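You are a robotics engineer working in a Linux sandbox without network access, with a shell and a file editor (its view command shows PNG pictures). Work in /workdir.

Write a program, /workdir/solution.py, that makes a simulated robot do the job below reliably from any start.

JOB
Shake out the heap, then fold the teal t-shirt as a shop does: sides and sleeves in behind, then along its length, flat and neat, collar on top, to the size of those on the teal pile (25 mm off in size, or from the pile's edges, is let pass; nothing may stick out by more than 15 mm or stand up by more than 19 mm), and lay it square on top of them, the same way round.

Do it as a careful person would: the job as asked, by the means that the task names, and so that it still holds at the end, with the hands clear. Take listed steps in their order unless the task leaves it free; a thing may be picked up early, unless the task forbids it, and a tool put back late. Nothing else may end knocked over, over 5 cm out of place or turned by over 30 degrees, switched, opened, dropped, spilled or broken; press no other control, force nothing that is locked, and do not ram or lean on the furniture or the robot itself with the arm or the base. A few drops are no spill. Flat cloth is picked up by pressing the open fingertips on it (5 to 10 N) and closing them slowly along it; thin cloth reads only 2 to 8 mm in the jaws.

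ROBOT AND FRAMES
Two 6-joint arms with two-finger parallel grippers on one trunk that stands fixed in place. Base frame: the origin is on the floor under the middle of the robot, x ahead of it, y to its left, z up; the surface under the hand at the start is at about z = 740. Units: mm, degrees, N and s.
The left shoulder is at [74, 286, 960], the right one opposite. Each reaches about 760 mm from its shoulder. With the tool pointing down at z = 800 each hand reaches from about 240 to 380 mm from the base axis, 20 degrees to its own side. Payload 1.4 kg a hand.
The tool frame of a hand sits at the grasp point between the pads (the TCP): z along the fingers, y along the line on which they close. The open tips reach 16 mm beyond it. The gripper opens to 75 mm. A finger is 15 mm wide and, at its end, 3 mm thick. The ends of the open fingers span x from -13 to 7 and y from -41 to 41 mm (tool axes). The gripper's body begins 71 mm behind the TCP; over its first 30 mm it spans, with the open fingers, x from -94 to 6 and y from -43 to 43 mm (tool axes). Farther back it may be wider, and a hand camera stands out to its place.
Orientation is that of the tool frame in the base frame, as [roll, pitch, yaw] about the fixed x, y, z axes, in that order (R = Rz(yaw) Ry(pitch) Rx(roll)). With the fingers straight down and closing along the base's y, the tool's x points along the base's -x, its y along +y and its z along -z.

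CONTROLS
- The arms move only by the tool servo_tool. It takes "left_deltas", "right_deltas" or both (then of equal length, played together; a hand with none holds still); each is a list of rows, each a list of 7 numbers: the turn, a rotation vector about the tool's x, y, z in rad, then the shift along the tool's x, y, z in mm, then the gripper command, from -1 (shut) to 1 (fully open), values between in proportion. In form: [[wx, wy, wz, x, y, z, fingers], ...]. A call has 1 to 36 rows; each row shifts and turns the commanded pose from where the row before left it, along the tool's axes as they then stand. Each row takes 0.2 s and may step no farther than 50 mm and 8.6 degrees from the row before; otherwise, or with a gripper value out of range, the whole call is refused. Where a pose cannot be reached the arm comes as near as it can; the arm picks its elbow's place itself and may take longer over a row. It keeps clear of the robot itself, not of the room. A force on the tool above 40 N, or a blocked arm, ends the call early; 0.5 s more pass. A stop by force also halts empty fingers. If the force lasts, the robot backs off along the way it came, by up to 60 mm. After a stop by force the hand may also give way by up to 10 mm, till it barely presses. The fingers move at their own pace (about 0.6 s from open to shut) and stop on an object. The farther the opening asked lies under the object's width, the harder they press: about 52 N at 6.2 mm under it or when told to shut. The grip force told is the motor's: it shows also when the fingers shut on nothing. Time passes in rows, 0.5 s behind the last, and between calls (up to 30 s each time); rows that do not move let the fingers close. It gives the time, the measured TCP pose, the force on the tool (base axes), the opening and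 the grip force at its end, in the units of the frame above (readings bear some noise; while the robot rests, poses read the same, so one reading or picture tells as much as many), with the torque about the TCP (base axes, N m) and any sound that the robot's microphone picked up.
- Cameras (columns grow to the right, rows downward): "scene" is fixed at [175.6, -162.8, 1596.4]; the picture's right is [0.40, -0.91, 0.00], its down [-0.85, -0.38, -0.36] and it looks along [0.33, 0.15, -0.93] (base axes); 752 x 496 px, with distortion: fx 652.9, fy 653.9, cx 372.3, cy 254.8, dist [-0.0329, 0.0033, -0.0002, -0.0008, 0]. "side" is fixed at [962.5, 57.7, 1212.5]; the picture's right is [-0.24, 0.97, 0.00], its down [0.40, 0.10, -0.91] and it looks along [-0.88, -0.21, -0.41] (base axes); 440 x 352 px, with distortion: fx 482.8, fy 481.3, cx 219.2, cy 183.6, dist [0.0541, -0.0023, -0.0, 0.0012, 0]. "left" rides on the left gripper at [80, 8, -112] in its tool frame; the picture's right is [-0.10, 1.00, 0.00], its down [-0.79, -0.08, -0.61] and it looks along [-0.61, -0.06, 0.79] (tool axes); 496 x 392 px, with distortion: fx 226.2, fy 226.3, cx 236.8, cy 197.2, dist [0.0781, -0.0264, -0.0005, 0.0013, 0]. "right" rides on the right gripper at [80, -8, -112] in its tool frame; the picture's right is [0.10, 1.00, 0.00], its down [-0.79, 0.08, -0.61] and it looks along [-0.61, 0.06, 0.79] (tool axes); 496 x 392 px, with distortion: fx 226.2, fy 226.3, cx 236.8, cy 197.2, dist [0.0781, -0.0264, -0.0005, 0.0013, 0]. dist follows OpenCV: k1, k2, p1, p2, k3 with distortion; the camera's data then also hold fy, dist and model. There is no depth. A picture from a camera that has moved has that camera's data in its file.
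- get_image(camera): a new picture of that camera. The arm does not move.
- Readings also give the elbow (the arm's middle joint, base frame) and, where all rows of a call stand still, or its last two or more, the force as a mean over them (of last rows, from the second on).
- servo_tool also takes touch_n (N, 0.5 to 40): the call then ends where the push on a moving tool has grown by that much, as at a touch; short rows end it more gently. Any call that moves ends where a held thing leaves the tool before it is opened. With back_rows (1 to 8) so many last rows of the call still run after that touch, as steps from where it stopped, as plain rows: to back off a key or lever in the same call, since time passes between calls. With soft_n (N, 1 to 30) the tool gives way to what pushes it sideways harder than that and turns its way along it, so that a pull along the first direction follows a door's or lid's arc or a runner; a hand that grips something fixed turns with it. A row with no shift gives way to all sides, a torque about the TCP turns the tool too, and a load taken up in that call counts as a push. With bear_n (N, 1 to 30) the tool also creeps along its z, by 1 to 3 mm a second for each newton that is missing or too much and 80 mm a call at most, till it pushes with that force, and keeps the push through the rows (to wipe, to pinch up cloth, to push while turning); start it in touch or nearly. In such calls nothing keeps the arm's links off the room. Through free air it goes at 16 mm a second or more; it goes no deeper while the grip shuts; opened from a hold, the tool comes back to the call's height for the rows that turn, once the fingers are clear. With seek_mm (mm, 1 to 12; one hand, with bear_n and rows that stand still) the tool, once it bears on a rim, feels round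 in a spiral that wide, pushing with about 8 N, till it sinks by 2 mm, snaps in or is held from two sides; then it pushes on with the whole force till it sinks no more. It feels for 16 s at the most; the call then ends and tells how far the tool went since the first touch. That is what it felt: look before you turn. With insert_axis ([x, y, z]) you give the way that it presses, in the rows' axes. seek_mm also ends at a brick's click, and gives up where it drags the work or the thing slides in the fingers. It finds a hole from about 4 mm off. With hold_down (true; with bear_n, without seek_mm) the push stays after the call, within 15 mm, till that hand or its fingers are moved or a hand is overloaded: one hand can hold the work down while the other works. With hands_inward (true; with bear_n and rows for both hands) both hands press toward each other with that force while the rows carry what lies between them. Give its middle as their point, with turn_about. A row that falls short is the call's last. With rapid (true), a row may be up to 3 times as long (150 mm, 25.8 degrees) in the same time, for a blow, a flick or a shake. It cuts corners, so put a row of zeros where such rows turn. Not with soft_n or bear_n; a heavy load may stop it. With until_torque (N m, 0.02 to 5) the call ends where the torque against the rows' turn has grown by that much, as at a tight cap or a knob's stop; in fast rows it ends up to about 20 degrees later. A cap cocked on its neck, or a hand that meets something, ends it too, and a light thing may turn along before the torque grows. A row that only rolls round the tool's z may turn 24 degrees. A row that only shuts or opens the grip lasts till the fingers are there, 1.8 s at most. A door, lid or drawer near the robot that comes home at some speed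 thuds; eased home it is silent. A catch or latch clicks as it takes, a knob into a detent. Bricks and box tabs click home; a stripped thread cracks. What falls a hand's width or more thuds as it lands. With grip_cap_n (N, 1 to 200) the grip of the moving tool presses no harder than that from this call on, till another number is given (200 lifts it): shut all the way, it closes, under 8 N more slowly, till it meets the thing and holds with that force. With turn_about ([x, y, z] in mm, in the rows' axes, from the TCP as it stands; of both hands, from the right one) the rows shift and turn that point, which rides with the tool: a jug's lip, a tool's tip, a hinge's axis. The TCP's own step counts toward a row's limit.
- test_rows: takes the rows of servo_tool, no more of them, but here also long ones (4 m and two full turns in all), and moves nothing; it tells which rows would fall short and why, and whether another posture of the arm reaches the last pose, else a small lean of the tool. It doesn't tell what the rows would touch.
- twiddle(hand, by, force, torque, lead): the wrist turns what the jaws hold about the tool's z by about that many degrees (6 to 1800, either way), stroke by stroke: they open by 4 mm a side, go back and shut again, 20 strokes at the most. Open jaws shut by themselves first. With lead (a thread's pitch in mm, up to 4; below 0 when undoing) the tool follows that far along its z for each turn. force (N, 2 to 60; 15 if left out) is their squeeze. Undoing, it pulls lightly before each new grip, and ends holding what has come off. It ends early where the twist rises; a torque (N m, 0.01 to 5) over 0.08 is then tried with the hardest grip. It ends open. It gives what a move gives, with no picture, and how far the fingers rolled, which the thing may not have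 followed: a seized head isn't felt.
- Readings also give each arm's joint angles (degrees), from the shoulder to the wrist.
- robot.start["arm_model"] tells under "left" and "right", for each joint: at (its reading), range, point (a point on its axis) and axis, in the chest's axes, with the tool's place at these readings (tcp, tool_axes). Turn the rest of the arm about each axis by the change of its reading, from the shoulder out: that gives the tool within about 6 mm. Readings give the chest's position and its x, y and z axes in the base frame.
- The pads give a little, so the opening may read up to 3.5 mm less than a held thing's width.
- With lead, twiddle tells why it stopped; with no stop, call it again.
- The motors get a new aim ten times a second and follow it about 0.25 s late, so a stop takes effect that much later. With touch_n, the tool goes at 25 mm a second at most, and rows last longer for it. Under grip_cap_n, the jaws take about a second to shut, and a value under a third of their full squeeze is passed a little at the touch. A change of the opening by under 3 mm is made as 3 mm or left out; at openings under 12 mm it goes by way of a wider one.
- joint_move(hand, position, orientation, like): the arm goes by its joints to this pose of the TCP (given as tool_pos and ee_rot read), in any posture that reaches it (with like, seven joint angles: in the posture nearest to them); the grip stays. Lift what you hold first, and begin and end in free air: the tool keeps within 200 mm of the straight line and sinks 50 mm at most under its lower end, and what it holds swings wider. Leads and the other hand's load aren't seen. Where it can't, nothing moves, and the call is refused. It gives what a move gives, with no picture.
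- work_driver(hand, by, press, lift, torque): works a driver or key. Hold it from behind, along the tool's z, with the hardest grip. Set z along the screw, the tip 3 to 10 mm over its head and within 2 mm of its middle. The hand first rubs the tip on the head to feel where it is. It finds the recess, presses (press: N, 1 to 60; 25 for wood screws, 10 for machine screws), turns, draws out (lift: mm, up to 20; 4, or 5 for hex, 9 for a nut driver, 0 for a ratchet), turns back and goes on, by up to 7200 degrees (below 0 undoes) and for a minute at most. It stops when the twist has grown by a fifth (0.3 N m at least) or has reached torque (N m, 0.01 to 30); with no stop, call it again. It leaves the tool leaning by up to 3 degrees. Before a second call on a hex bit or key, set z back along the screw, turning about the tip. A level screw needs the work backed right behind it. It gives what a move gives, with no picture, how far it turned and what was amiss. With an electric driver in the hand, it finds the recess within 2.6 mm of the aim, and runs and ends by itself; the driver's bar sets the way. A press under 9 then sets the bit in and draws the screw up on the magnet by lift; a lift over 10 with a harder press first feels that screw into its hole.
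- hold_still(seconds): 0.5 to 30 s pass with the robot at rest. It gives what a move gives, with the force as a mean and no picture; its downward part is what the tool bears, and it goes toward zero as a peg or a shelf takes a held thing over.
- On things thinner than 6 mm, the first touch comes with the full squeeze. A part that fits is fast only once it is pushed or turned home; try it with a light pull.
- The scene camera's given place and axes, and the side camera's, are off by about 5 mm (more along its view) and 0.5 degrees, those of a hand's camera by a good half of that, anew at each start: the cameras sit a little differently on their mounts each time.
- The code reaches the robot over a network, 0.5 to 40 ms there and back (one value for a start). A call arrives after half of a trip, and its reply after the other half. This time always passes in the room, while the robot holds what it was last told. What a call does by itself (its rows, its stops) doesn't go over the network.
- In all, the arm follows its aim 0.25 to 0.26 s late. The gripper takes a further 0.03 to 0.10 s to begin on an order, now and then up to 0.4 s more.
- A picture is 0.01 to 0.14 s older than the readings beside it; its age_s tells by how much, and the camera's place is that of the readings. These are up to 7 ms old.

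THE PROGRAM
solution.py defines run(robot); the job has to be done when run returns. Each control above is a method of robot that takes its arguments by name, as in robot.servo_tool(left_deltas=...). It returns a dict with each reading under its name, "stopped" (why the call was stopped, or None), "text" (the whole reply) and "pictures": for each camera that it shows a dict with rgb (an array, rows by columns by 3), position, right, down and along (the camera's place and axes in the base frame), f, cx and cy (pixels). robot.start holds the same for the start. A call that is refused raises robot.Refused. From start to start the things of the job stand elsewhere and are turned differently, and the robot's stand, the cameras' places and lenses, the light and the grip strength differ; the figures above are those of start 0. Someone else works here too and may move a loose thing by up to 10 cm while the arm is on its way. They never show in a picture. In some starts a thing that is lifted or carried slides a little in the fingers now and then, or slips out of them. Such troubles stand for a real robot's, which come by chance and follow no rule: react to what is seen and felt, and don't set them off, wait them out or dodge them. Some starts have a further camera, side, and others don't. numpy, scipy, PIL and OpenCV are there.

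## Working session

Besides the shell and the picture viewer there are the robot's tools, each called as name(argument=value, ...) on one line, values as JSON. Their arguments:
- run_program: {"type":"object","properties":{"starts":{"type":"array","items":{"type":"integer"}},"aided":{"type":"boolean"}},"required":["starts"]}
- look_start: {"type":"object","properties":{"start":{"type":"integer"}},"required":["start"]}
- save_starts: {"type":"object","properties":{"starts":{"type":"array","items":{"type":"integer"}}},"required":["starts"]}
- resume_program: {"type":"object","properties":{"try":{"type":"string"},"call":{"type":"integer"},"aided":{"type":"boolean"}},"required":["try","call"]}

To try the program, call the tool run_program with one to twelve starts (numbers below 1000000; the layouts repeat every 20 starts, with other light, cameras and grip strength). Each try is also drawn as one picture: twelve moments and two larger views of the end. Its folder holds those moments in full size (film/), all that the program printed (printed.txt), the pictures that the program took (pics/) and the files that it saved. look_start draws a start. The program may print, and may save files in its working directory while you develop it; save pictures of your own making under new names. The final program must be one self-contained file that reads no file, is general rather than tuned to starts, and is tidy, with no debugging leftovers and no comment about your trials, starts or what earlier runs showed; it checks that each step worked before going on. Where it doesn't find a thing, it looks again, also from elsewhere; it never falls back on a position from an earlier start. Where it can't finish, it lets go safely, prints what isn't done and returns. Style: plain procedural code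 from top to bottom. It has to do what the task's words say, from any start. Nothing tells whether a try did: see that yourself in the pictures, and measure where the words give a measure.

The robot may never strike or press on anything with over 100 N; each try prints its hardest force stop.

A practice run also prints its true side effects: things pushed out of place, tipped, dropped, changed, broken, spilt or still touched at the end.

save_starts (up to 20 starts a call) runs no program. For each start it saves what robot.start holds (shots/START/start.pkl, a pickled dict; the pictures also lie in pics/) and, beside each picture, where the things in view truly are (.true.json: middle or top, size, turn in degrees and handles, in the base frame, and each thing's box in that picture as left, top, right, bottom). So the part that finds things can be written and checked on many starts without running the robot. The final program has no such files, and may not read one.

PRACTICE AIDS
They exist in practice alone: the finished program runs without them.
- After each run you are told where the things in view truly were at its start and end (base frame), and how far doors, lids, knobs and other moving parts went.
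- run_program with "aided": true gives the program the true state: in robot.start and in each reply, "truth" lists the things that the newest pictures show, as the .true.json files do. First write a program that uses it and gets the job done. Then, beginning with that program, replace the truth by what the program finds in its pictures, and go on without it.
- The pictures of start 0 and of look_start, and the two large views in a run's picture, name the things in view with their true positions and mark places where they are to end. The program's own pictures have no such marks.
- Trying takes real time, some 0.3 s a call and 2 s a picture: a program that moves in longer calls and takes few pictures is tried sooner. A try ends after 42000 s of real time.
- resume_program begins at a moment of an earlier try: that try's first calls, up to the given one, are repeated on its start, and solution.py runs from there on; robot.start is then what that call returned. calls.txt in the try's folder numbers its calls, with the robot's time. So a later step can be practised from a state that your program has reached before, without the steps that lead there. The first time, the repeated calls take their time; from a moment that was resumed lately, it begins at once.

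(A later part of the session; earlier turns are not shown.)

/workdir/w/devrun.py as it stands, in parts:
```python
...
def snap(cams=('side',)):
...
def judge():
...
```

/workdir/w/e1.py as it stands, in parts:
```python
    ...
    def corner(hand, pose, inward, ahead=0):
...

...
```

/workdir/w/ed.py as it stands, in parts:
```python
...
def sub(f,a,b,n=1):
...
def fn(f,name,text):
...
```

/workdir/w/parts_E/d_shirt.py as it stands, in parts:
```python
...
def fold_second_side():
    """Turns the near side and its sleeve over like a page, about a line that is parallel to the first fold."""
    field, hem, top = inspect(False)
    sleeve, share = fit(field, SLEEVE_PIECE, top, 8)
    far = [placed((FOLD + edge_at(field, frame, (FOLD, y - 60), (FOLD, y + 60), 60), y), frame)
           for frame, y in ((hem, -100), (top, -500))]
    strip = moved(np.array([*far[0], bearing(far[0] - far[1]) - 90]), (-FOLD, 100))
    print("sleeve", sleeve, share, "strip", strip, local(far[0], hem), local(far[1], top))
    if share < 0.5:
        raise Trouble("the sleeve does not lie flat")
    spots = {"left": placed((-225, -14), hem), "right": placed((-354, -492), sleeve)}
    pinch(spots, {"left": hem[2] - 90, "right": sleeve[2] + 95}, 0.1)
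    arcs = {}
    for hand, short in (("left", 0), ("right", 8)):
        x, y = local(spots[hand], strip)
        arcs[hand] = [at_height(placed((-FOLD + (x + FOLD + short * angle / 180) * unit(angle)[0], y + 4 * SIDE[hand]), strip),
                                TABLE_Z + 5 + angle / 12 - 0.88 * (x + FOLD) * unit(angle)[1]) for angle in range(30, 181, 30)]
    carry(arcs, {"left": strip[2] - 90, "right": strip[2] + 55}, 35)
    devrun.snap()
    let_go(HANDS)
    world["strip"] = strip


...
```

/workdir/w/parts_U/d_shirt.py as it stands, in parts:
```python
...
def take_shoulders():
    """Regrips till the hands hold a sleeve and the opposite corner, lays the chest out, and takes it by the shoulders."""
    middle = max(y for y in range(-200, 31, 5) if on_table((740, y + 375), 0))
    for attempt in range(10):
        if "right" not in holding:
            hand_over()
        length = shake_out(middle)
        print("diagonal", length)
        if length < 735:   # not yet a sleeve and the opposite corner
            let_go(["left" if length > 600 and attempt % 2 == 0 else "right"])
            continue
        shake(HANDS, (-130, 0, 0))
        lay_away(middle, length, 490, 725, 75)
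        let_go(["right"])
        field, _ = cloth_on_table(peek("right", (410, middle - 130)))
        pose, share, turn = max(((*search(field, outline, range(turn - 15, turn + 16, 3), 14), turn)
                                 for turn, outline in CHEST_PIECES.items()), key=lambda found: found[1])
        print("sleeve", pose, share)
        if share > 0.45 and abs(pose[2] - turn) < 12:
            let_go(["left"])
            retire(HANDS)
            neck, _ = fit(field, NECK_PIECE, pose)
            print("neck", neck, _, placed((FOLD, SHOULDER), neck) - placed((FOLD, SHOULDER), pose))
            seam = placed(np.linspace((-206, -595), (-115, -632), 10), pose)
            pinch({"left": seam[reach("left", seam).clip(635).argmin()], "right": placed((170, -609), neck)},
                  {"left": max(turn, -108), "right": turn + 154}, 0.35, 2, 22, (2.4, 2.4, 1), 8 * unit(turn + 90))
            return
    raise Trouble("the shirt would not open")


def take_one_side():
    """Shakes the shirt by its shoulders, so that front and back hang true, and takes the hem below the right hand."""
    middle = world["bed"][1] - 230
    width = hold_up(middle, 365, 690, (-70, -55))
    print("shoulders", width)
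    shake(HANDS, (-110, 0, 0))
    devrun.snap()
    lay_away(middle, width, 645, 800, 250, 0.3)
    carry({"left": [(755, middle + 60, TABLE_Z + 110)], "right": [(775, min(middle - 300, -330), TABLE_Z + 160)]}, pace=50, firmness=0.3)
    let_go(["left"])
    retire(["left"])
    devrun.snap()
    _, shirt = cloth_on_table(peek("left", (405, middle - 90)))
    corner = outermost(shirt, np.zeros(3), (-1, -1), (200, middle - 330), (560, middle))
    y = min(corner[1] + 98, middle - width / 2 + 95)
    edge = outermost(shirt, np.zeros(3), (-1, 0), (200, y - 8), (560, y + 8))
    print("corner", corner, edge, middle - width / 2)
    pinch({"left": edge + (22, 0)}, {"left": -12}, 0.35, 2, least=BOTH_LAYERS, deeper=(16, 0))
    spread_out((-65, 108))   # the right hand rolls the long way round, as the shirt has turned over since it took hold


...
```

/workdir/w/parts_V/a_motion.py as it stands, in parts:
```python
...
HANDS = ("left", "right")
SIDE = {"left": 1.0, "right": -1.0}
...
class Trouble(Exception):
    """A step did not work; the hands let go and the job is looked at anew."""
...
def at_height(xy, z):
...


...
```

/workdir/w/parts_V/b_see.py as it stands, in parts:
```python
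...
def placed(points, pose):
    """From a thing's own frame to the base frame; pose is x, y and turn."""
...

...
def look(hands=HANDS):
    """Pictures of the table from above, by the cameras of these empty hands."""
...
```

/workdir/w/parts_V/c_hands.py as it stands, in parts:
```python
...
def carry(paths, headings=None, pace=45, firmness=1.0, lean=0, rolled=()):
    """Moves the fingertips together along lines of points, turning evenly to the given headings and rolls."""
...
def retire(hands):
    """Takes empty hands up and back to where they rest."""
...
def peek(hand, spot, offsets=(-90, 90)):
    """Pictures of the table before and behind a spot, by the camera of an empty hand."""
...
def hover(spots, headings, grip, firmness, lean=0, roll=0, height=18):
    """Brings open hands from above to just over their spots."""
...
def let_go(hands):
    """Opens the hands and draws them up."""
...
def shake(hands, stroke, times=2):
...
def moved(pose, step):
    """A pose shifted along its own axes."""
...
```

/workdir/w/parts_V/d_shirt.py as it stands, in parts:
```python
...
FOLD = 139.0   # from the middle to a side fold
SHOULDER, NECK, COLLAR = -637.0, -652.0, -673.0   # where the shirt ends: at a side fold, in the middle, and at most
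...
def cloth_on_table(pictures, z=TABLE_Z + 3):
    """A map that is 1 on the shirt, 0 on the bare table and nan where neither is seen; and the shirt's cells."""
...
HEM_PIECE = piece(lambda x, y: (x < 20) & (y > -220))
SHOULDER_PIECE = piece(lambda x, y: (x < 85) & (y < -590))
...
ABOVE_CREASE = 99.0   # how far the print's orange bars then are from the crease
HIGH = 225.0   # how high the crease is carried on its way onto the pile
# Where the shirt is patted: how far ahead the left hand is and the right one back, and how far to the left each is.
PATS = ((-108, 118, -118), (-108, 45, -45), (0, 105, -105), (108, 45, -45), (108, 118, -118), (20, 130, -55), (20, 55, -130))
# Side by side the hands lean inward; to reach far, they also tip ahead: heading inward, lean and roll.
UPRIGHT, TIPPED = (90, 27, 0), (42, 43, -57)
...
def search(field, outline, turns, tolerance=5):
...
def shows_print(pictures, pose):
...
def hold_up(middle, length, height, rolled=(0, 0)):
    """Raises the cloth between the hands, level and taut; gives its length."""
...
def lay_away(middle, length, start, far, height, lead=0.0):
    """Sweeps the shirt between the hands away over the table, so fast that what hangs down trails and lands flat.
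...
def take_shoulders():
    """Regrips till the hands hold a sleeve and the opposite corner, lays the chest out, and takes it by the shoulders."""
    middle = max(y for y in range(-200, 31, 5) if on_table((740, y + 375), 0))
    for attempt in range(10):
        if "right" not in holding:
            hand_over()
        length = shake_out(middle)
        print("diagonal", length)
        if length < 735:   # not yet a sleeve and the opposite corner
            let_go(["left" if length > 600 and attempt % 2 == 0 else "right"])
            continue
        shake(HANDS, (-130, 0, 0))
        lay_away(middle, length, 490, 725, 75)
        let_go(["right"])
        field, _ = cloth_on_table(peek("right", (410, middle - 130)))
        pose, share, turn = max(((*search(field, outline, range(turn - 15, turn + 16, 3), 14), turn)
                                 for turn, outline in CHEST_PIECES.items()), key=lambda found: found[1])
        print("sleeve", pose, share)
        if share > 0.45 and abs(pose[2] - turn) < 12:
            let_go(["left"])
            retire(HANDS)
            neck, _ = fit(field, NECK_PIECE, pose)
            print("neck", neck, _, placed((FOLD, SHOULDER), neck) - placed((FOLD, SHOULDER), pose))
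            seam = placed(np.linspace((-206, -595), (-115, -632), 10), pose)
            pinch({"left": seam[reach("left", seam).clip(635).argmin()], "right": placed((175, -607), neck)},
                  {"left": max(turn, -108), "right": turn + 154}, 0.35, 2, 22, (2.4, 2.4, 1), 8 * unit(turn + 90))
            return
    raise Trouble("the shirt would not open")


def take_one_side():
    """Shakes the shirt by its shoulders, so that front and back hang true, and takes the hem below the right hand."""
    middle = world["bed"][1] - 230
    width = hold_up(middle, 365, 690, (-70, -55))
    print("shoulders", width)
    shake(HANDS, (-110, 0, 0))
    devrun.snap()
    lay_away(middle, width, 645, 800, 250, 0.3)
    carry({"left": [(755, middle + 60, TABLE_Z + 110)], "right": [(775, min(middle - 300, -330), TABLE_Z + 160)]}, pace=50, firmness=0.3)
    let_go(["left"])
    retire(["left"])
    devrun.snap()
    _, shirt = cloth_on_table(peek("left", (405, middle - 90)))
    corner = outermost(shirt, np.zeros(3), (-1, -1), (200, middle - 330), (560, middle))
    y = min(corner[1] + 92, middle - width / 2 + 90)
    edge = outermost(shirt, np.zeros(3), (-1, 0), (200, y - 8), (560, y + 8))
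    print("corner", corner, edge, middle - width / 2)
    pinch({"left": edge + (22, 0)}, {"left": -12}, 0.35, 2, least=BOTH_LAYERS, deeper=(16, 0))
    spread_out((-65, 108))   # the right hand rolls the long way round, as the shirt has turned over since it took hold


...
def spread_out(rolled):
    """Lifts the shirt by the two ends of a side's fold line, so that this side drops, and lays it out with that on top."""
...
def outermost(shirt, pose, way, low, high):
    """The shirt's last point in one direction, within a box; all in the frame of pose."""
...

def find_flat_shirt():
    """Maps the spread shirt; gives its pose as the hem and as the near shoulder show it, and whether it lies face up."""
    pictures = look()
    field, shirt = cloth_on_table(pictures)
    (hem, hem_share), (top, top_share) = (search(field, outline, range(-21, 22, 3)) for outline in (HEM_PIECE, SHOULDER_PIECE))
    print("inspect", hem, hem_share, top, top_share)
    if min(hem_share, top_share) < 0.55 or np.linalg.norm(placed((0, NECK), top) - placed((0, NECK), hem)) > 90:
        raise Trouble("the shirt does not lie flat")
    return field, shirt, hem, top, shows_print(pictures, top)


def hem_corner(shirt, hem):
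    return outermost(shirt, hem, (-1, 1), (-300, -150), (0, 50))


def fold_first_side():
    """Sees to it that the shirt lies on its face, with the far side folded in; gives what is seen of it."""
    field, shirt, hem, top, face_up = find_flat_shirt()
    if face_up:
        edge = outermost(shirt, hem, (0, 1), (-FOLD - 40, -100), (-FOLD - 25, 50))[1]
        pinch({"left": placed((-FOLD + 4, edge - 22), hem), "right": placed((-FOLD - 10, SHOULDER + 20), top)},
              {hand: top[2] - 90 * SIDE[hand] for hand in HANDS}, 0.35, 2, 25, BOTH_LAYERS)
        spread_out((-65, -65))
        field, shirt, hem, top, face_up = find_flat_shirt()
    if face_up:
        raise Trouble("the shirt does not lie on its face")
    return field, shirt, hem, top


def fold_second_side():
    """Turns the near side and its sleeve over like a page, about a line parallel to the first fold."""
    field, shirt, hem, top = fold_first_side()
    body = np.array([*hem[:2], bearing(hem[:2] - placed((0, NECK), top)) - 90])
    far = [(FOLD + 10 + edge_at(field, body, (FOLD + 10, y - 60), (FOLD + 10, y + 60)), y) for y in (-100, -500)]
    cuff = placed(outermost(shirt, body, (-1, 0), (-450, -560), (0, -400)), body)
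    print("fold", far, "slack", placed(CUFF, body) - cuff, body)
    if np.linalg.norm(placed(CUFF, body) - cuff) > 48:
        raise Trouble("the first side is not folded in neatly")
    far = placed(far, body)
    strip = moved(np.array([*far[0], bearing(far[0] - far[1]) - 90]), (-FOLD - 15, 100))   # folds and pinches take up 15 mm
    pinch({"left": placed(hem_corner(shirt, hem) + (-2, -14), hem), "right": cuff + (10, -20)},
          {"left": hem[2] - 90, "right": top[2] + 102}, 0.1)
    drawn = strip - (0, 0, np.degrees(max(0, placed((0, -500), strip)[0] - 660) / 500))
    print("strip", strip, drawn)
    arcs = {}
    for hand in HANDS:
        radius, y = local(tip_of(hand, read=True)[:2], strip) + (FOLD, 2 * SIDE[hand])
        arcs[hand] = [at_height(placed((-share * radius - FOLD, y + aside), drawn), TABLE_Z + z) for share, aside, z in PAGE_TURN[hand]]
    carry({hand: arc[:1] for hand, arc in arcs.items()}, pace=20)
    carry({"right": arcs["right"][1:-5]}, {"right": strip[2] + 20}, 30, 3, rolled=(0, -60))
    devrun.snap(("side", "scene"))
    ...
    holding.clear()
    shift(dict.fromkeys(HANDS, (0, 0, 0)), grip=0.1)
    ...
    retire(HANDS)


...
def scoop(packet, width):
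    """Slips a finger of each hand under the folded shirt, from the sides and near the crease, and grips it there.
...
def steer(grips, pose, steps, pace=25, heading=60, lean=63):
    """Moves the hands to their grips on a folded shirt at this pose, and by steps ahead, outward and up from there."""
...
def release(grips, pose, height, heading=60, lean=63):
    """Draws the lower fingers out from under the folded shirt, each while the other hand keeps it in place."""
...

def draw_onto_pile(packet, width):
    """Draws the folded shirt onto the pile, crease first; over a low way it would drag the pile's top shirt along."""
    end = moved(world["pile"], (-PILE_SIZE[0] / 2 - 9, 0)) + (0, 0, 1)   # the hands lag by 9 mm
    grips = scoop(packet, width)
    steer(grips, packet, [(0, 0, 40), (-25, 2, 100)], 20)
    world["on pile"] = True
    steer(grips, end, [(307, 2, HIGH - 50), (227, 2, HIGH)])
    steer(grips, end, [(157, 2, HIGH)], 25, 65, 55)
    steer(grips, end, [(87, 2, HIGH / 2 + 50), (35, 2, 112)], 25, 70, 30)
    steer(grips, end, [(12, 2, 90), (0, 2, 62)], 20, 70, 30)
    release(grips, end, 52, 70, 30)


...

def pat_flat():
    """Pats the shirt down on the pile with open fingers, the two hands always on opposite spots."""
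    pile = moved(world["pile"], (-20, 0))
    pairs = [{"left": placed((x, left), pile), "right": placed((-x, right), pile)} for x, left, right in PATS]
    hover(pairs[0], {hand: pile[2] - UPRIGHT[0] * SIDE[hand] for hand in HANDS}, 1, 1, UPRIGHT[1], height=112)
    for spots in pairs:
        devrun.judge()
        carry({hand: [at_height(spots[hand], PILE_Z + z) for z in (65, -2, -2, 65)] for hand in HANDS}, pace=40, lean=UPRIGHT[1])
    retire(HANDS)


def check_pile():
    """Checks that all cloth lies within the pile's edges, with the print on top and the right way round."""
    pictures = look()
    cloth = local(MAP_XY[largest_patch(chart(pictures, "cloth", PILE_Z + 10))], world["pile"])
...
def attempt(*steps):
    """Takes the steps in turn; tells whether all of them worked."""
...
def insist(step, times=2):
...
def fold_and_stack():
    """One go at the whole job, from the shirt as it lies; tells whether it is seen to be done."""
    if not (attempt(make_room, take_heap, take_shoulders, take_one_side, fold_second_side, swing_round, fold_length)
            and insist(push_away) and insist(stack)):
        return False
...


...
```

```bash
cd /workdir/w && PYTHONPATH=. python3 - <<'E'
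from ed import *
sub(D,'''        field, _ = cloth_on_table(peek("right", (410, middle - 130)))
''','''        pictures = peek("right", (410, middle - 130))
        field, _ = cloth_on_table(pictures)
''')
sub(D,'if share > 0.45 and abs(pose[2] - turn) < 12:','if share > 0.45 and abs(pose[2] - turn) < 12 and not shows_print(pictures, pose):')
sub(D,'''    """Regrips till the hands hold a sleeve and the opposite corner, lays the chest out, and takes it by the shoulders."""''',
'''    """Regrips till the hands hold a sleeve and the opposite corner, lays the chest out, and takes it by the shoulders.

    The chest has to land on its face; if it does not, the hands change ends."""''')
sub(D,'placed((175, -607), neck)','placed((170, -609), neck)')
sub(D,'y = min(corner[1] + 92, middle - width / 2 + 90)','y = min(corner[1] + 98, middle - width / 2 + 95)')
sub(D,'''    spread_out((-65, 108))   # the right hand rolls the long way round, as the shirt has turned over since it took hold
''','')
fn(D,'fold_first_side','')
fn(D,'spread_out','''def fold_first_side():
    """Lifts the shirt by the two ends of a side's fold line, so that this side drops, and lays it out with that on top."""
    middle = world["bed"][1] + SHOULDER / 2
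    length = hold_up(middle, 565, 580, (-65, 108))   # the right hand rolls the long way round, as the shirt has turned over
    print("side", length)
    shake(HANDS, (-110, 0, 0))
    devrun.snap()
    lay_away(middle, length, 540, 795, 45)
    devrun.snap()
    let_go(HANDS)
    retire(HANDS)
''')
fn(D,'hem_corner','')
fn(D,'find_flat_shirt','''def find_flat_shirt():
    """Maps the spread shirt; gives its pose as the hem and as the near shoulder show it."""
    pictures = look()
    field, shirt = cloth_on_table(pictures)
    (hem, hem_share), (top, top_share) = (search(field, outline, range(-21, 22, 3)) for outline in (HEM_PIECE, SHOULDER_PIECE))
    print("inspect", hem, hem_share, top, top_share)
    skewed = np.linalg.norm(placed((0, NECK), top) - placed((0, NECK), hem)) > 90
    if min(hem_share, top_share) < 0.55 or skewed or shows_print(pictures, top):
        raise Trouble("the shirt does not lie flat on its face")
    return field, shirt, hem, top
''')
sub(D,'    field, shirt, hem, top = fold_first_side()\n','    field, shirt, hem, top = find_flat_shirt()\n')
sub(D,'''    cuff = placed(outermost(shirt, body, (-1, 0), (-450, -560), (0, -400)), body)
''','''    corner = outermost(shirt, hem, (-1, 1), (-300, -150), (0, 50))
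    cuff = placed(outermost(shirt, body, (-1, 0), (-450, -560), (0, -400)), body)
''')
sub(D,'placed(hem_corner(shirt, hem) + (-2, -14), hem)','placed(corner + (-2, -14), hem)')
sub(D,'- cuff) > 48:','- cuff) > 30:')
sub(D,'(-FOLD - 15, 100))   # folds and pinches take up 15 mm','(-FOLD, 100))')
sub(D,'''    if not (attempt(make_room, take_heap, take_shoulders, take_one_side, fold_second_side, swing_round, fold_length)
            and insist(push_away) and insist(stack)):''','''    if not (attempt(make_room, take_heap, take_shoulders, take_one_side)
            and attempt(fold_first_side, fold_second_side, swing_round, fold_length)
            and insist(push_away) and insist(stack)):''')
fn(D,'draw_onto_pile','''def draw_onto_pile(packet, width):
    """Draws the folded shirt onto the pile, crease first, and so high that it hangs smooth and drags nothing along."""
    end = moved(world["pile"], (-PILE_SIZE[0] / 2 - 4, -7))   # the hands lag, and the left one tugs as it leaves
    grips = scoop(packet, width)
    steer(grips, packet, [(0, 0, 40), (-25, 2, 100)], 20)
    world["on pile"] = True
    steer(grips, end, [(302, 2, 195), (222, 2, 245)])
    steer(grips, end, [(152, 2, 245)], 25, 65, 55)
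    steer(grips, end, [(85, 2, 172), (35, 2, 112)], 25, 70, 30)
    steer(grips, end, [(12, 2, 90), (0, 2, 62)], 20, 70, 30)
    release(grips, end, 52, 70, 30)
''')
sub(D,'HIGH = 225.0   # how high the crease is carried on its way onto the pile\n','')
sub(D,'''# Where the shirt is patted: how far ahead the left hand is and the right one back, and how far to the left each is.
PATS = ((-108, 118, -118), (-108, 45, -45), (0, 105, -105), (108, 45, -45), (108, 118, -118), (20, 130, -55), (20, 55, -130))
''','')
fn(D,'pat_flat','''def pat_flat():
    """Pats the shirt's side folds down on the pile with open fingers, which spread a little to keep its top smooth."""
    def spot(hand, x, y):
        return placed((x, y * SIDE[hand]), world["pile"])

    stations = (-128, -90, -20, 50, 90)
    hover({hand: spot(hand, stations[0], 112) for hand in HANDS},
          {hand: world["pile"][2] - UPRIGHT[0] * SIDE[hand] for hand in HANDS}, 1, 1, UPRIGHT[1], height=112)
    for x in stations:
        devrun.judge()
        carry({hand: [at_height(spot(hand, x, y), PILE_Z + z) for y, z in ((112, 65), (118, -1), (121, -1), (121, 65))]
               for hand in HANDS}, pace=40, lean=UPRIGHT[1])
    retire(HANDS)
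''')
E
grep -n "^def \|^# ---" parts/d_shirt.py | sed -n 18,40p; cat ft.py; cat fake.py | head -20; cat /tmp/t7.py
```

```text
143:def across(direction, hand, spot):
149:def pinch_tip(hand, shirt, origin):
154:def raised(hand, height):
158:def hold_up(middle, length, height, rolled=(0, 0)):
165:def take_heap():
179:def hand_over():
189:def shake_out(middle):
203:def lay_away(middle, length, start, far, height, lead=0.0):
220:def take_shoulders():
253:def take_one_side():
273:# ---------------------------------------------------------------- folding
275:def fold_first_side():
288:def outermost(shirt, pose, way, low, high):
297:def find_flat_shirt():
309:def fold_second_side():
340:def side_edges(field, pose, y, span=30):
346:def boxed(shirt, turns):
353:def near_edge(y):
358:def swing_round():
376:def centred(field, pose, stations):
382:def find_strip(field):
392:def find_print(pictures, hem, z=TABLE_Z):
406:def fold_length():
"""ft.py state 'code': run code on the fake robot"""
import sys,pickle,types; sys.path[:0]=['/workdir/w','/workdir/w/parts']
import fake, devrun
from d_shirt import *
import d_shirt as d
def setup(st):
    global r
    S=pickle.load(open(f'/workdir/runs/{st}.pkl','rb')); world.update(S['world']); errors.update(S['errors'])
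    r=fake.Fake(); devrun.setall('robot',r); readings.update(r.start); devrun.MODS[2].devrun=d.devrun=types.SimpleNamespace(judge=lambda:0,keep=lambda *a:0,snap=lambda *a:print({h:(tip_of(h),joints_for(h,*aim[h][:2])) for h in HANDS}))
    for h in HANDS: aim[h]=[measured(h),None,1.0]; adopt_measured(h); adrift.clear()
def pics(f):
    P,W,E,T=pickle.load(open(f'/workdir/runs/{f}.pkl','rb')); return [prepare(p,p['camera'],p['joints']) for p in P]
if __name__=='__main__': setup(sys.argv[1]); exec(sys.argv[2])
"""a robot that just follows, to catch errors in the code"""
import sys,pickle,os; sys.path.insert(0,'/workdir/w'); sys.path.insert(0,'/workdir/w/parts')
from a_motion import *
import a_motion as c
class Fake:
    class Refused(Exception): pass
    def __init__(s,length=640):
        s.p={h:list(pose_for(h,REST[h]))+[1.] for h in HANDS}; s.t=0; s.start=s.rd(); s.L=length
    def rd(s):
        r={'stopped':None,'text':'','time_s':round(s.t,1)}
        P={h:s.p[h][0].copy() for h in HANDS}
        if len(holding)==2:
            d=P['left']-P['right']; n=np.linalg.norm(d)
            if n>s.L: P['left']-=d/n*(n-s.L)/2; P['right']+=d/n*(n-s.L)/2
        for h in HANDS:
            r[h+'_tool_pos']=P[h]; r[h+'_ee_rot']=Rotation.from_matrix(s.p[h][1]).as_euler('xyz',degrees=True); r[h+'_grip_width']=max(3.0,37.5*(s.p[h][2]+1)); r[h+'_contact_force']=[0,0,max(0,749-P[h][2])*.3]
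        return r
    def servo_tool(s,rapid=False,**k):
        import caps; worst=(999,)
        for i in range(len(k.get('left_deltas') or k.get('right_deltas'))):
import glob,re,c_hands,sc
d.devrun.keep=lambda *a:0; V=1
d.devrun.snap=lambda *a:V and print('   ',*[(tip_of(h),np.array(stance(h))) for h in HANDS])
def setw(f): W,E=pickle.load(open(f'runs/{f}.pkl','rb'))[1:3]; world.update(W); errors.update(E); holding.clear(); d.look=lambda *a:pics(f)
for run,l1,l2,sn in (('083_start165',155,174,('83_165',180)),('083_start177',157,175,('83_177',178)),('080_start156',154,172,('80_156',178))):
    A=dict(aim); S=sc.scene(*sn); aim.update(A)
    setw(f'{run}/look_{l1}'); L=[pics(f'{run}/look_{l2}')[0],S,S,S]; d.take_picture=lambda c:L.pop(0)
    fold_length()
for y in (80,120,160): print([(x,round(awkwardness('left',np.array([x,y,767.]),-42,1,43,-57),1)) for x in range(740,820,10)])
```

```bash
cd /workdir && wc -l w/parts/*.py && cat w/parts/d_shirt.py | sed -n 1,420p
```

```text
  200 w/parts/a_motion.py
  313 w/parts/b_see.py
  279 w/parts/c_hands.py
  683 w/parts/d_shirt.py
 1475 total
from c_hands import *
# ---------------------------------------------------------------- finding the shirt

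# The shirt's own frame starts in the middle of its hem; x runs across it, and the collar lies towards -y.
HALF_OUTLINE = -np.array([(231, 0), (238, 395), (283, 377), (357, 482), (323, 532), (213, 607),
                          (93, 657), (78, 673), (50, 658), (20, 652)], float)
OUTLINE = np.vstack([HALF_OUTLINE, HALF_OUTLINE[::-1] * (-1, 1), HALF_OUTLINE[:1]])
CUFF = HALF_OUTLINE[3]   # the near sleeve's outermost tip
FOLD = 139.0   # from the middle to a side fold
SHOULDER, NECK, COLLAR = -637.0, -652.0, -673.0   # where the shirt ends: at a side fold, in the middle, and at most
BOTH_LAYERS = (2.7, 2.45, 2.45)   # the jaws read more than this when they hold front and back together


def largest_patch(field):
    labels, count = ndimage.label(ndimage.binary_opening(field > 0.5, iterations=2))
    sizes = np.bincount(labels.ravel())[1:]
    if not count or sizes.max() * CELL ** 2 < 1500:
        raise Trouble("the shirt is not in sight")
    return ndimage.binary_fill_holes(ndimage.binary_dilation(labels == 1 + sizes.argmax(), iterations=3, mask=field > 0.5))


def cloth_on_table(pictures, z=TABLE_Z + 3):
    """A map that is 1 on the shirt, 0 on the bare table and nan where neither is seen; and the shirt's cells."""
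    field = chart(pictures, "cloth", z, past_pile=True)
    field = np.where(ndimage.binary_opening(np.isnan(field), iterations=3), np.nan, np.nan_to_num(field))   # thin shadows
    shirt = largest_patch(field)
    return np.where(shirt, np.fmax(field, ndimage.binary_erosion(shirt, iterations=2)), field), shirt


def heap_on_table():
    """The cells that the shirt covers in every view, so that its height adds nothing to its outline."""
    pictures = look()
    views = [in_picture(picture, "cloth", MAP_XY, TABLE_Z + 6) for picture in pictures]
    views.append(np.where(np.abs(MAP_XY[..., 1] + 40) < 240,
                          in_picture(take_picture("scene"), "cloth", MAP_XY, TABLE_Z + 6), np.nan))
    return largest_patch(np.where(inside(MAP_XY, world["board"], BOARD_SIZE, -10), 0, np.fmin.reduce(views)))


def outermost_tip(shirt, origin):
    """The shirt's tip that is farthest from origin: where to pinch it, and the way that it points."""
    points = MAP_XY[shirt]
    tip = points[np.linalg.norm(points - origin, axis=1).argmax()]
    direction = bearing(tip - points[np.linalg.norm(points - tip, axis=1) < 60].mean(0))
    tip = points[np.linalg.norm(points - tip, axis=1) < 25].mean(0)
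    return tip, direction


def piece(wanted, outline=OUTLINE):
    points, normals = beads(outline, 8)
    keep = wanted(*points.T)
    return points[keep], normals[keep]


# Pieces of the outline on the side that is nearer to the robot.
HEM_PIECE = piece(lambda x, y: (x < 20) & (y > -220))
SHOULDER_PIECE = piece(lambda x, y: (x < 85) & (y < -590))
NECK_PIECE = piece(lambda x, y: (x > -120) & (y < -610))
# The chest with one sleeve, by how it is turned when the shirt is laid out from the other sleeve and the hem.
CHEST_PIECES = {-46: piece(lambda x, y: (x < 90) & (y < -300)), -134: piece(lambda x, y: (x > -90) & (y < -300))}
# The collar's end of the shirt once its sides are folded in.
CHEST_END = tuple(map(np.vstack, zip(piece(lambda x, y: (np.abs(x) < FOLD) & (y < -600)),
                                     beads(np.array([(-FOLD, -450), (-FOLD, SHOULDER)]), 8),
                                     beads(np.array([(FOLD, SHOULDER), (FOLD, -450)]), 8))))
# The hands' ways over the second fold: a share of their distance from it, a step towards the hem, and a height.
# The sleeve goes first, and so low that it rolls over as a whole; lifted high, its free corner would flop back.
PAGE_TURN = {"left": ((-1, 0, 8), (-0.9, 0, 25), (-0.45, 0, 58), (0.2, 0, 72), (0.75, 0, 50), (1, 0, 20)),
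             "right": ((-1, 0, 8), (-0.84, 8, 40), (-0.58, 25, 55), (-0.29, 40, 60),
                       (0, 45, 70), (0.34, 42, 100), (0.64, 28, 100), (0.9, 6, 66), (1.04, -3, 27))}
LEEWAY = 25.0   # how far the folded shirt may be off the pile's size and edges
PAST_HEM = 33.0   # how far beyond the hem the shoulders are laid
ABOVE_CREASE = 99.0   # how far the print's orange bars then are from the crease
# Side by side the hands lean inward; to reach far, they also tip ahead: heading inward, lean and roll.
UPRIGHT, TIPPED = (90, 27, 0), (42, 43, -57)


def fit(field, outline, pose, tolerance=5):
    """Settles a piece of the outline on the map; gives its pose and the share of it that fits."""
    pose, off = settle(field, *outline, pose)
    borne = inside(placed(outline[0], pose), world["table"], TABLE_SIZE, 10)
    return pose, np.mean(borne & (np.abs(off) < tolerance)) / max(borne.mean(), 0.7)


def search(field, outline, turns, tolerance=5):
    poses = best_poses(slopes_of(field, tolerance + 1), *outline, turns)
    return max((fit(field, outline, pose, tolerance) for pose in poses[:5]), key=lambda found: found[1])


def traced(shirt, pose, wanted):
    """A piece of the outline that the shirt has now, in the frame of pose."""
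    rim = max(cv2.findContours(shirt.astype(np.uint8), cv2.RETR_EXTERNAL, cv2.CHAIN_APPROX_NONE)[0], key=len)
    rim = ndimage.gaussian_filter1d(MAP_ORIGIN + CELL * rim[:, 0, ::-1], 2, axis=0, mode="wrap")
    return piece(wanted, local(rim[::3], pose))


def follow(field, outline, pose):
    """Finds a traced outline again, near the pose where it should be now."""
    seen, share = search(field, outline, pose[2] + np.arange(-15, 16, 3), 8)
    print("follow", pose, seen, share)
    return seen if share > 0.35 and np.linalg.norm(seen - pose) < 120 else pose


def edge_at(field, pose, start, end, reach=45):
    """How far the cloth's edge lies outside of a line in the frame of pose; outside is on the line's right."""
    points, normals = beads(np.array([start, end], float), 8)
    off = edge_offsets(lambda p: on_map(field, p), placed(points, pose), turned(normals, pose[2]), reach, 0.3)
    if np.isfinite(off).mean() < 0.3:
        raise Trouble("an edge of the shirt is not where it should be")
    return np.nanmedian(off)


def shows_print(pictures, pose):
    chest = placed(np.mgrid[-70:71:5, -530:-420:5].reshape(2, -1).T, pose)
    share = np.mean(on_map(chart(pictures, "teal", TABLE_Z + 3), chest) < 0.4)
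    print("print", share)
    return share > 0.025


# ---------------------------------------------------------------- room on the table

def on_table(points, margin):
    return inside(points, world["table"], TABLE_SIZE, margin).all()


def choose_bed():
    """Where the shirt is to lie once its sides are folded: collar to the right, on the table and in reach."""
    return np.array([445.0, max(y for y in range(100, 291, 5) if y == 100 or on_table((790, y), 0)), 0.0])


def make_room():
    """Slides the board to the right till it is clear of the bed, but well on the table and still in reach."""
    def effort(x):
        return max(reach("right", (x, y - BOARD_SIZE[1] / 2)), 570) + 0.3 * abs(x - world["home"][0])

    collar = world["bed"][1] + COLLAR
    y = collar - 55 - BOARD_SIZE[1] / 2
    x = min((x for x in range(250, 700, 5) if on_table((x, y), 90)), key=effort)
    move_board(np.array([x, y, 0.0]),
               lambda pose: placed(rectangle(*BOARD_SIZE), pose)[:, 1].max() < collar - 28 and pose[0] < x + 35)


# ---------------------------------------------------------------- from a heap to a flat shirt

def across(direction, hand, spot):
    """The heading at which the jaws shut along a direction."""
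    outward = bearing(spot - shoulder(hand)[:2]) / 2
    return outward + wrap(2 * (direction + 90 - outward)) / 2


def pinch_tip(hand, shirt, origin):
    spot, direction = outermost_tip(shirt, origin)
    pinch({hand: spot}, {hand: across(direction, hand, spot)}, least=(1.8, 1.4, 1.0), deeper=-10 * unit(direction))


def raised(hand, height):
    return at_height(tip_of(hand), max(tip_of(hand)[2], TABLE_Z + height))


def hold_up(middle, length, height, rolled=(0, 0)):
    """Raises the cloth between the hands, level and taut; gives its length."""
    carry({hand: [raised(hand, 90), (450, middle + SIDE[hand] * length / 2, TABLE_Z + height)] for hand in HANDS},
          dict.fromkeys(HANDS, 0), 60, 0.3, rolled=rolled)
    return pull_taut()


def take_heap():
    """Takes the shirt by its outermost tip, with the right hand if that reaches it; or back from the pile."""
    if world.pop("on pile", False):
        pinch({"right": placed((100, 0), world["pile"])}, {"right": -30}, firmness=0.3, level=PILE_Z)
        carry({"right": [raised("right", 400)]}, firmness=0.1)
        return
    shirt = heap_on_table()
    middle = MAP_XY[shirt].mean(0)
    shirt &= np.minimum(reach("left", MAP_XY), reach("right", MAP_XY)) < 680
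    shirt &= inside(MAP_XY, world["table"], TABLE_SIZE, 15) & (MAP_XY[..., 0] > 250)
    spot, _ = outermost_tip(shirt, middle)
    pinch_tip("right" if reach("right", spot) < max(650, reach("left", spot)) else "left", shirt, middle)


def hand_over():
    """The left hand trails the shirt to the right, where the right hand takes the same tip."""
    retire(["right"])
    carry({"left": [raised("left", 160), (420, 170, 1400), (420, 140, 1100), (420, -150, TABLE_Z + 50),
                    (420, -200, TABLE_Z + 15)]}, {"left": -45}, 60, 0.1)
    let_go(["left"])
    retire(["left"])
    pinch_tip("right", heap_on_table(), (420, 370))


def shake_out(middle):
    """Shakes the shirt from the right hand, and takes the trailing corner with the left; gives their distance."""
    for z in (1390, 1180):
        retire(["left"])
        carry({"right": [raised("right", 160), (400, -60, 1300), (380, -100, 1530)]}, {"right": 35}, 60, 0.1)
        shake(["right"], (-20, 105, -15))
        carry({"right": [(390, -180, z + 100), (410, -330, z), (430, -450, z - 170)]}, {"right": -10}, 45, 0.1)
        trail = np.where(MAP_XY[..., 1] > -280, chart(peek("left", (405, -40)), "cloth", TABLE_Z + 3), 0)
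        if (trail > 0.5).sum() * CELL ** 2 > 3000:
            pinch_tip("left", largest_patch(trail), (430, -640))
            return hold_up(middle, min(gap(), 630), 550)
    raise Trouble("the shirt does not hang down from the hand")


def lay_away(middle, length, start, far, height, lead=0.0):
    """Sweeps the shirt between the hands away over the table, so fast that what hangs down trails and lands flat.

    The hands stay level for the share of the way that lead gives, which keeps the lower edge from tucking under."""
    def first_in_reach(choices, z):
        x = next((x for x in choices if all(awkwardness(hand, np.array([x, lanes[hand], TABLE_Z + z]), 0, 0.3, roll=rolls[hand]) < 8
                                            for hand in HANDS)), choices[-1])
        print("lay", x, z, length)
        return x, TABLE_Z + z

    lanes = {hand: middle + SIDE[hand] * (length + 16) / 2 for hand in HANDS}
    ends = np.array([first_in_reach(range(290, 450, 10), start), first_in_reach(range(far, 700, -5), height)])
    for shares, pace in (((0,), 40), ((0, 0, 0.17, 0.34, 0.51, 0.66, 0.78, 0.87, 0.93, 0.97, 1), 140)):
        way = ends[0] + np.c_[shares, np.interp(shares, (lead, 1), (0, 1))] * (ends[1] - ends[0])
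        carry({hand: [(x, lanes[hand], z) for x, z in way] for hand in HANDS}, dict.fromkeys(HANDS, 0), pace, 0.3)


def take_shoulders():
    """Regrips till the hands hold a sleeve and the opposite corner, lays the chest out, and takes it by the shoulders.

    The chest has to land on its face; if it does not, the hands change ends."""
    middle = max(y for y in range(-200, 31, 5) if on_table((740, y + 375), 0))
    for attempt in range(10):
        if "right" not in holding:
            hand_over()
        length = shake_out(middle)
        print("diagonal", length)
        if length < 735:   # not yet a sleeve and the opposite corner
            let_go(["left" if length > 600 and attempt % 2 == 0 else "right"])
            continue
        shake(HANDS, (-130, 0, 0))
        lay_away(middle, length, 490, 725, 75)
        let_go(["right"])
        pictures = peek("right", (410, middle - 130))
        field, _ = cloth_on_table(pictures)
        pose, share, turn = max(((*search(field, outline, range(turn - 15, turn + 16, 3), 14), turn)
                                 for turn, outline in CHEST_PIECES.items()), key=lambda found: found[1])
        print("sleeve", pose, share)
        if share > 0.45 and abs(pose[2] - turn) < 12 and not shows_print(pictures, pose):
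            let_go(["left"])
            retire(HANDS)
            neck, _ = fit(field, NECK_PIECE, pose)
            print("neck", neck, _, placed((FOLD, SHOULDER), neck) - placed((FOLD, SHOULDER), pose))
            seam = placed(np.linspace((-206, -595), (-115, -632), 10), pose)
            pinch({"left": seam[reach("left", seam).clip(635).argmin()], "right": placed((170, -609), neck)},
                  {"left": max(turn, -108), "right": turn + 154}, 0.35, 2, 22, (2.4, 2.4, 1), 8 * unit(turn + 90))
            return
    raise Trouble("the shirt would not open")


def take_one_side():
    """Shakes the shirt by its shoulders, so that front and back hang true, and takes the hem below the right hand."""
    middle = world["bed"][1] - 230
    width = hold_up(middle, 365, 690, (-70, -55))
    print("shoulders", width)
    shake(HANDS, (-110, 0, 0))
    devrun.snap()
    lay_away(middle, width, 645, 800, 250, 0.3)
    carry({"left": [(755, middle + 60, TABLE_Z + 110)], "right": [(775, min(middle - 300, -330), TABLE_Z + 160)]}, pace=50, firmness=0.3)
    let_go(["left"])
    retire(["left"])
    devrun.snap()
    _, shirt = cloth_on_table(peek("left", (405, middle - 90)))
    corner = outermost(shirt, np.zeros(3), (-1, -1), (200, middle - 330), (560, middle))
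    y = min(corner[1] + 98, middle - width / 2 + 95)
    edge = outermost(shirt, np.zeros(3), (-1, 0), (200, y - 8), (560, y + 8))
    print("corner", corner, edge, middle - width / 2)
    pinch({"left": edge + (22, 0)}, {"left": -12}, 0.35, 2, least=BOTH_LAYERS, deeper=(16, 0))


# ---------------------------------------------------------------- folding

def fold_first_side():
    """Lifts the shirt by the two ends of a side's fold line, so that this side drops, and lays it out with that on top."""
    middle = world["bed"][1] + SHOULDER / 2
    length = hold_up(middle, 565, 580, (-65, 108))   # the right hand rolls the long way round, as the shirt has turned over
    print("side", length)
    shake(HANDS, (-110, 0, 0))
    devrun.snap()
    lay_away(middle, length, 540, 795, 45)
    devrun.snap()
    let_go(HANDS)
    retire(HANDS)


def outermost(shirt, pose, way, low, high):
    """The shirt's last point in one direction, within a box; all in the frame of pose."""
    points = local(MAP_XY[shirt], pose)
    points = points[((points > low) & (points < high)).all(1)]
    if not len(points):
        raise Trouble("the shirt does not lie spread out")
    return points[points @ way > (points @ way).max() - 4].mean(0)


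def find_flat_shirt():
    """Maps the spread shirt; gives its pose as the hem and as the near shoulder show it."""
    pictures = look()
    field, shirt = cloth_on_table(pictures)
    (hem, hem_share), (top, top_share) = (search(field, outline, range(-21, 22, 3)) for outline in (HEM_PIECE, SHOULDER_PIECE))
    print("inspect", hem, hem_share, top, top_share)
    skewed = np.linalg.norm(placed((0, NECK), top) - placed((0, NECK), hem)) > 90
    if min(hem_share, top_share) < 0.55 or skewed or shows_print(pictures, top):
        raise Trouble("the shirt does not lie flat on its face")
    return field, shirt, hem, top


def fold_second_side():
    """Turns the near side and its sleeve over like a page, about a line parallel to the first fold."""
    field, shirt, hem, top = find_flat_shirt()
    body = np.array([*hem[:2], bearing(hem[:2] - placed((0, NECK), top)) - 90])
    far = [(FOLD + 10 + edge_at(field, body, (FOLD + 10, y - 60), (FOLD + 10, y + 60)), y) for y in (-100, -500)]
    corner = outermost(shirt, hem, (-1, 1), (-300, -150), (0, 50))
    cuff = placed(outermost(shirt, body, (-1, 0), (-450, -560), (0, -400)), body)
    print("fold", far, "slack", placed(CUFF, body) - cuff, body)
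    if np.linalg.norm(placed(CUFF, body) - cuff) > 30:
        raise Trouble("the first side is not folded in neatly")
    far = placed(far, body)
    strip = moved(np.array([*far[0], bearing(far[0] - far[1]) - 90]), (-FOLD, 100))
    pinch({"left": placed(corner + (-2, -14), hem), "right": cuff + (10, -20)},
          {"left": hem[2] - 90, "right": top[2] + 102}, 0.1)
    drawn = strip - (0, 0, np.degrees(max(0, placed((0, -500), strip)[0] - 660) / 500))
    print("strip", strip, drawn)
    arcs = {}
    for hand in HANDS:
        radius, y = local(tip_of(hand, read=True)[:2], strip) + (FOLD, 2 * SIDE[hand])
        arcs[hand] = [at_height(placed((-share * radius - FOLD, y + aside), drawn), TABLE_Z + z) for share, aside, z in PAGE_TURN[hand]]
    carry({hand: arc[:1] for hand, arc in arcs.items()}, pace=20)
    carry({"right": arcs["right"][1:-5]}, {"right": strip[2] + 20}, 30, 3, rolled=(0, -60))
    devrun.snap(("side", "scene"))
    carry({hand: arc[-5:] for hand, arc in arcs.items()}, {"left": strip[2], "right": strip[2] - 15}, 35, 3, rolled=(-90, -90))
    holding.clear()
    shift(dict.fromkeys(HANDS, (0, 0, 0)), grip=0.1)
    carry({"left": [tip_of("left") + (45, 0, z) for z in (0, 180)], "right": [tip_of("right") + (25, 0, z) for z in (12, 180)]},
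          pace=25, firmness=0.3)
    retire(HANDS)


def side_edges(field, pose, y, span=30):
    """Where the two side folds are, around y in the frame of pose."""
    return (-FOLD - edge_at(field, pose, (-FOLD, y + span), (-FOLD, y - span)),
            FOLD + edge_at(field, pose, (FOLD, y - span), (FOLD, y + span)))


def boxed(shirt, turns):
    """The pose of the smallest rectangle round the cloth, in the middle of its end towards +y."""
    turn = min(turns, key=lambda turn: np.ptp(turned(MAP_XY[shirt], -turn), axis=0).prod())
    x, y = turned(MAP_XY[shirt], -turn).T
    return np.array([*turned(((x.min() + x.max()) / 2, y.max()), turn), turn])


def near_edge(y):
    """Where the table begins, at this distance to the side."""
    return next(x for x in range(100, 600) if on_table((x, y), 0))


def swing_round():
    """Swings the collar end towards the robot, as far as the table goes, so that both hands reach the shoulders."""
    field, shirt = cloth_on_table(look(), TABLE_Z + 5)
    poses = [centred(field, boxed(shirt, range(-20, 21)), (-100, -500))]
    print("widths", [np.ptp(side_edges(field, poses[0], y)) for y in (-60, -300, -550)])
    while len(poses) < 20:
        pose = pivoted(poses[-1], (0, -160), poses[-1][2] - 4)
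        corner = placed((-FOLD, SHOULDER), pose)
        if corner[0] < 238 or not on_table(corner, 0):
            break
        poses.append(pose)
    # The hem is to stay on the table, but the left hand cannot reach under the right arm.
    room = TABLE_SIZE[1] / 2 - local(placed((-FOLD, 0), poses[-1]), world["table"])[1]
    leftward = max(min(room, 0), -150 - placed((-FOLD, SHOULDER), poses[-1])[1])
    print("swing", poses[-1], leftward)
    slide("right", (-105, -500), poses + np.linspace(0, (0, leftward, 0), len(poses)), 30, -0.2)


def centred(field, pose, stations):
    """A pose set midway between the side folds, as they lie at two places along the shirt."""
    low, high = (placed((np.mean(side_edges(field, pose, y)), y), pose) for y in stations)
    return moved(np.array([*high, wrap(bearing(low - high) - 90)]), (0, -stations[1]))


def find_strip(field):
    """The shirt's pose as its chest and as its lower half show it, once its sides are folded in."""
    pose, share = search(field, CHEST_END, range(-78, -17, 3), 8)
    print("end", pose, share)
    if share < 0.5:
        raise Trouble("the sides are not folded in neatly")
    chest = centred(field, pose, (-450, -590))
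    return chest, centred(field, centred(field, chest, (-330, -480)), (-150, -330))


def find_print(pictures, hem, z=TABLE_Z):
    """How far the print's orange bars are from the crease, and their slant; None unless both are in view."""
    devrun.keep(pictures)
    grid = np.moveaxis(np.mgrid[-100:101:2, -330:-50], 0, -1)
    orange = on_map(chart(pictures, "wood", z + 25), placed(grid, hem)) > 0.5
    labels, _ = ndimage.label(ndimage.binary_closing(orange, np.ones((3, 13))))
    bars = labels == 1 + np.bincount(labels.ravel(), minlength=2)[1:].argmax()
    x, y = grid[np.arange(len(grid)), bars.argmax(1)][bars.any(1)].T
    if 48 < len(x) < 72:
        slant, y = np.polyfit(x[5:-10] - x.mean(), y[5:-10], 1)
        with suppress(Trouble):
            return 80 + edge_at(chart(pictures, "teal", z + 12), hem, (-110, y - 80), (110, y - 80), 60), slant


def fold_length():
    """Rolls the chest over onto the hem's half, so low that the sleeves cannot drop out.

    The arms are too short for one stroke: half way they press down and draw the whole shirt round and nearer."""
    def tip(hand, pose, y, z, outward=0):
        return at_height(placed((lanes[hand] - outward * SIDE[hand], y + leads[hand]), pose), TABLE_Z + z)

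    def headings(style, pose):
        return {hand: pose[2] + 90 - style[0] * SIDE[hand] for hand in HANDS}

    def go(style, *steps):
        carry({hand: [tip(hand, *step) for step in steps] for hand in HANDS}, headings(style, steps[-1][0]), 28,
              lean=style[1], rolled=style[2:] * 2)
        devrun.snap(("side", "scene"))
```

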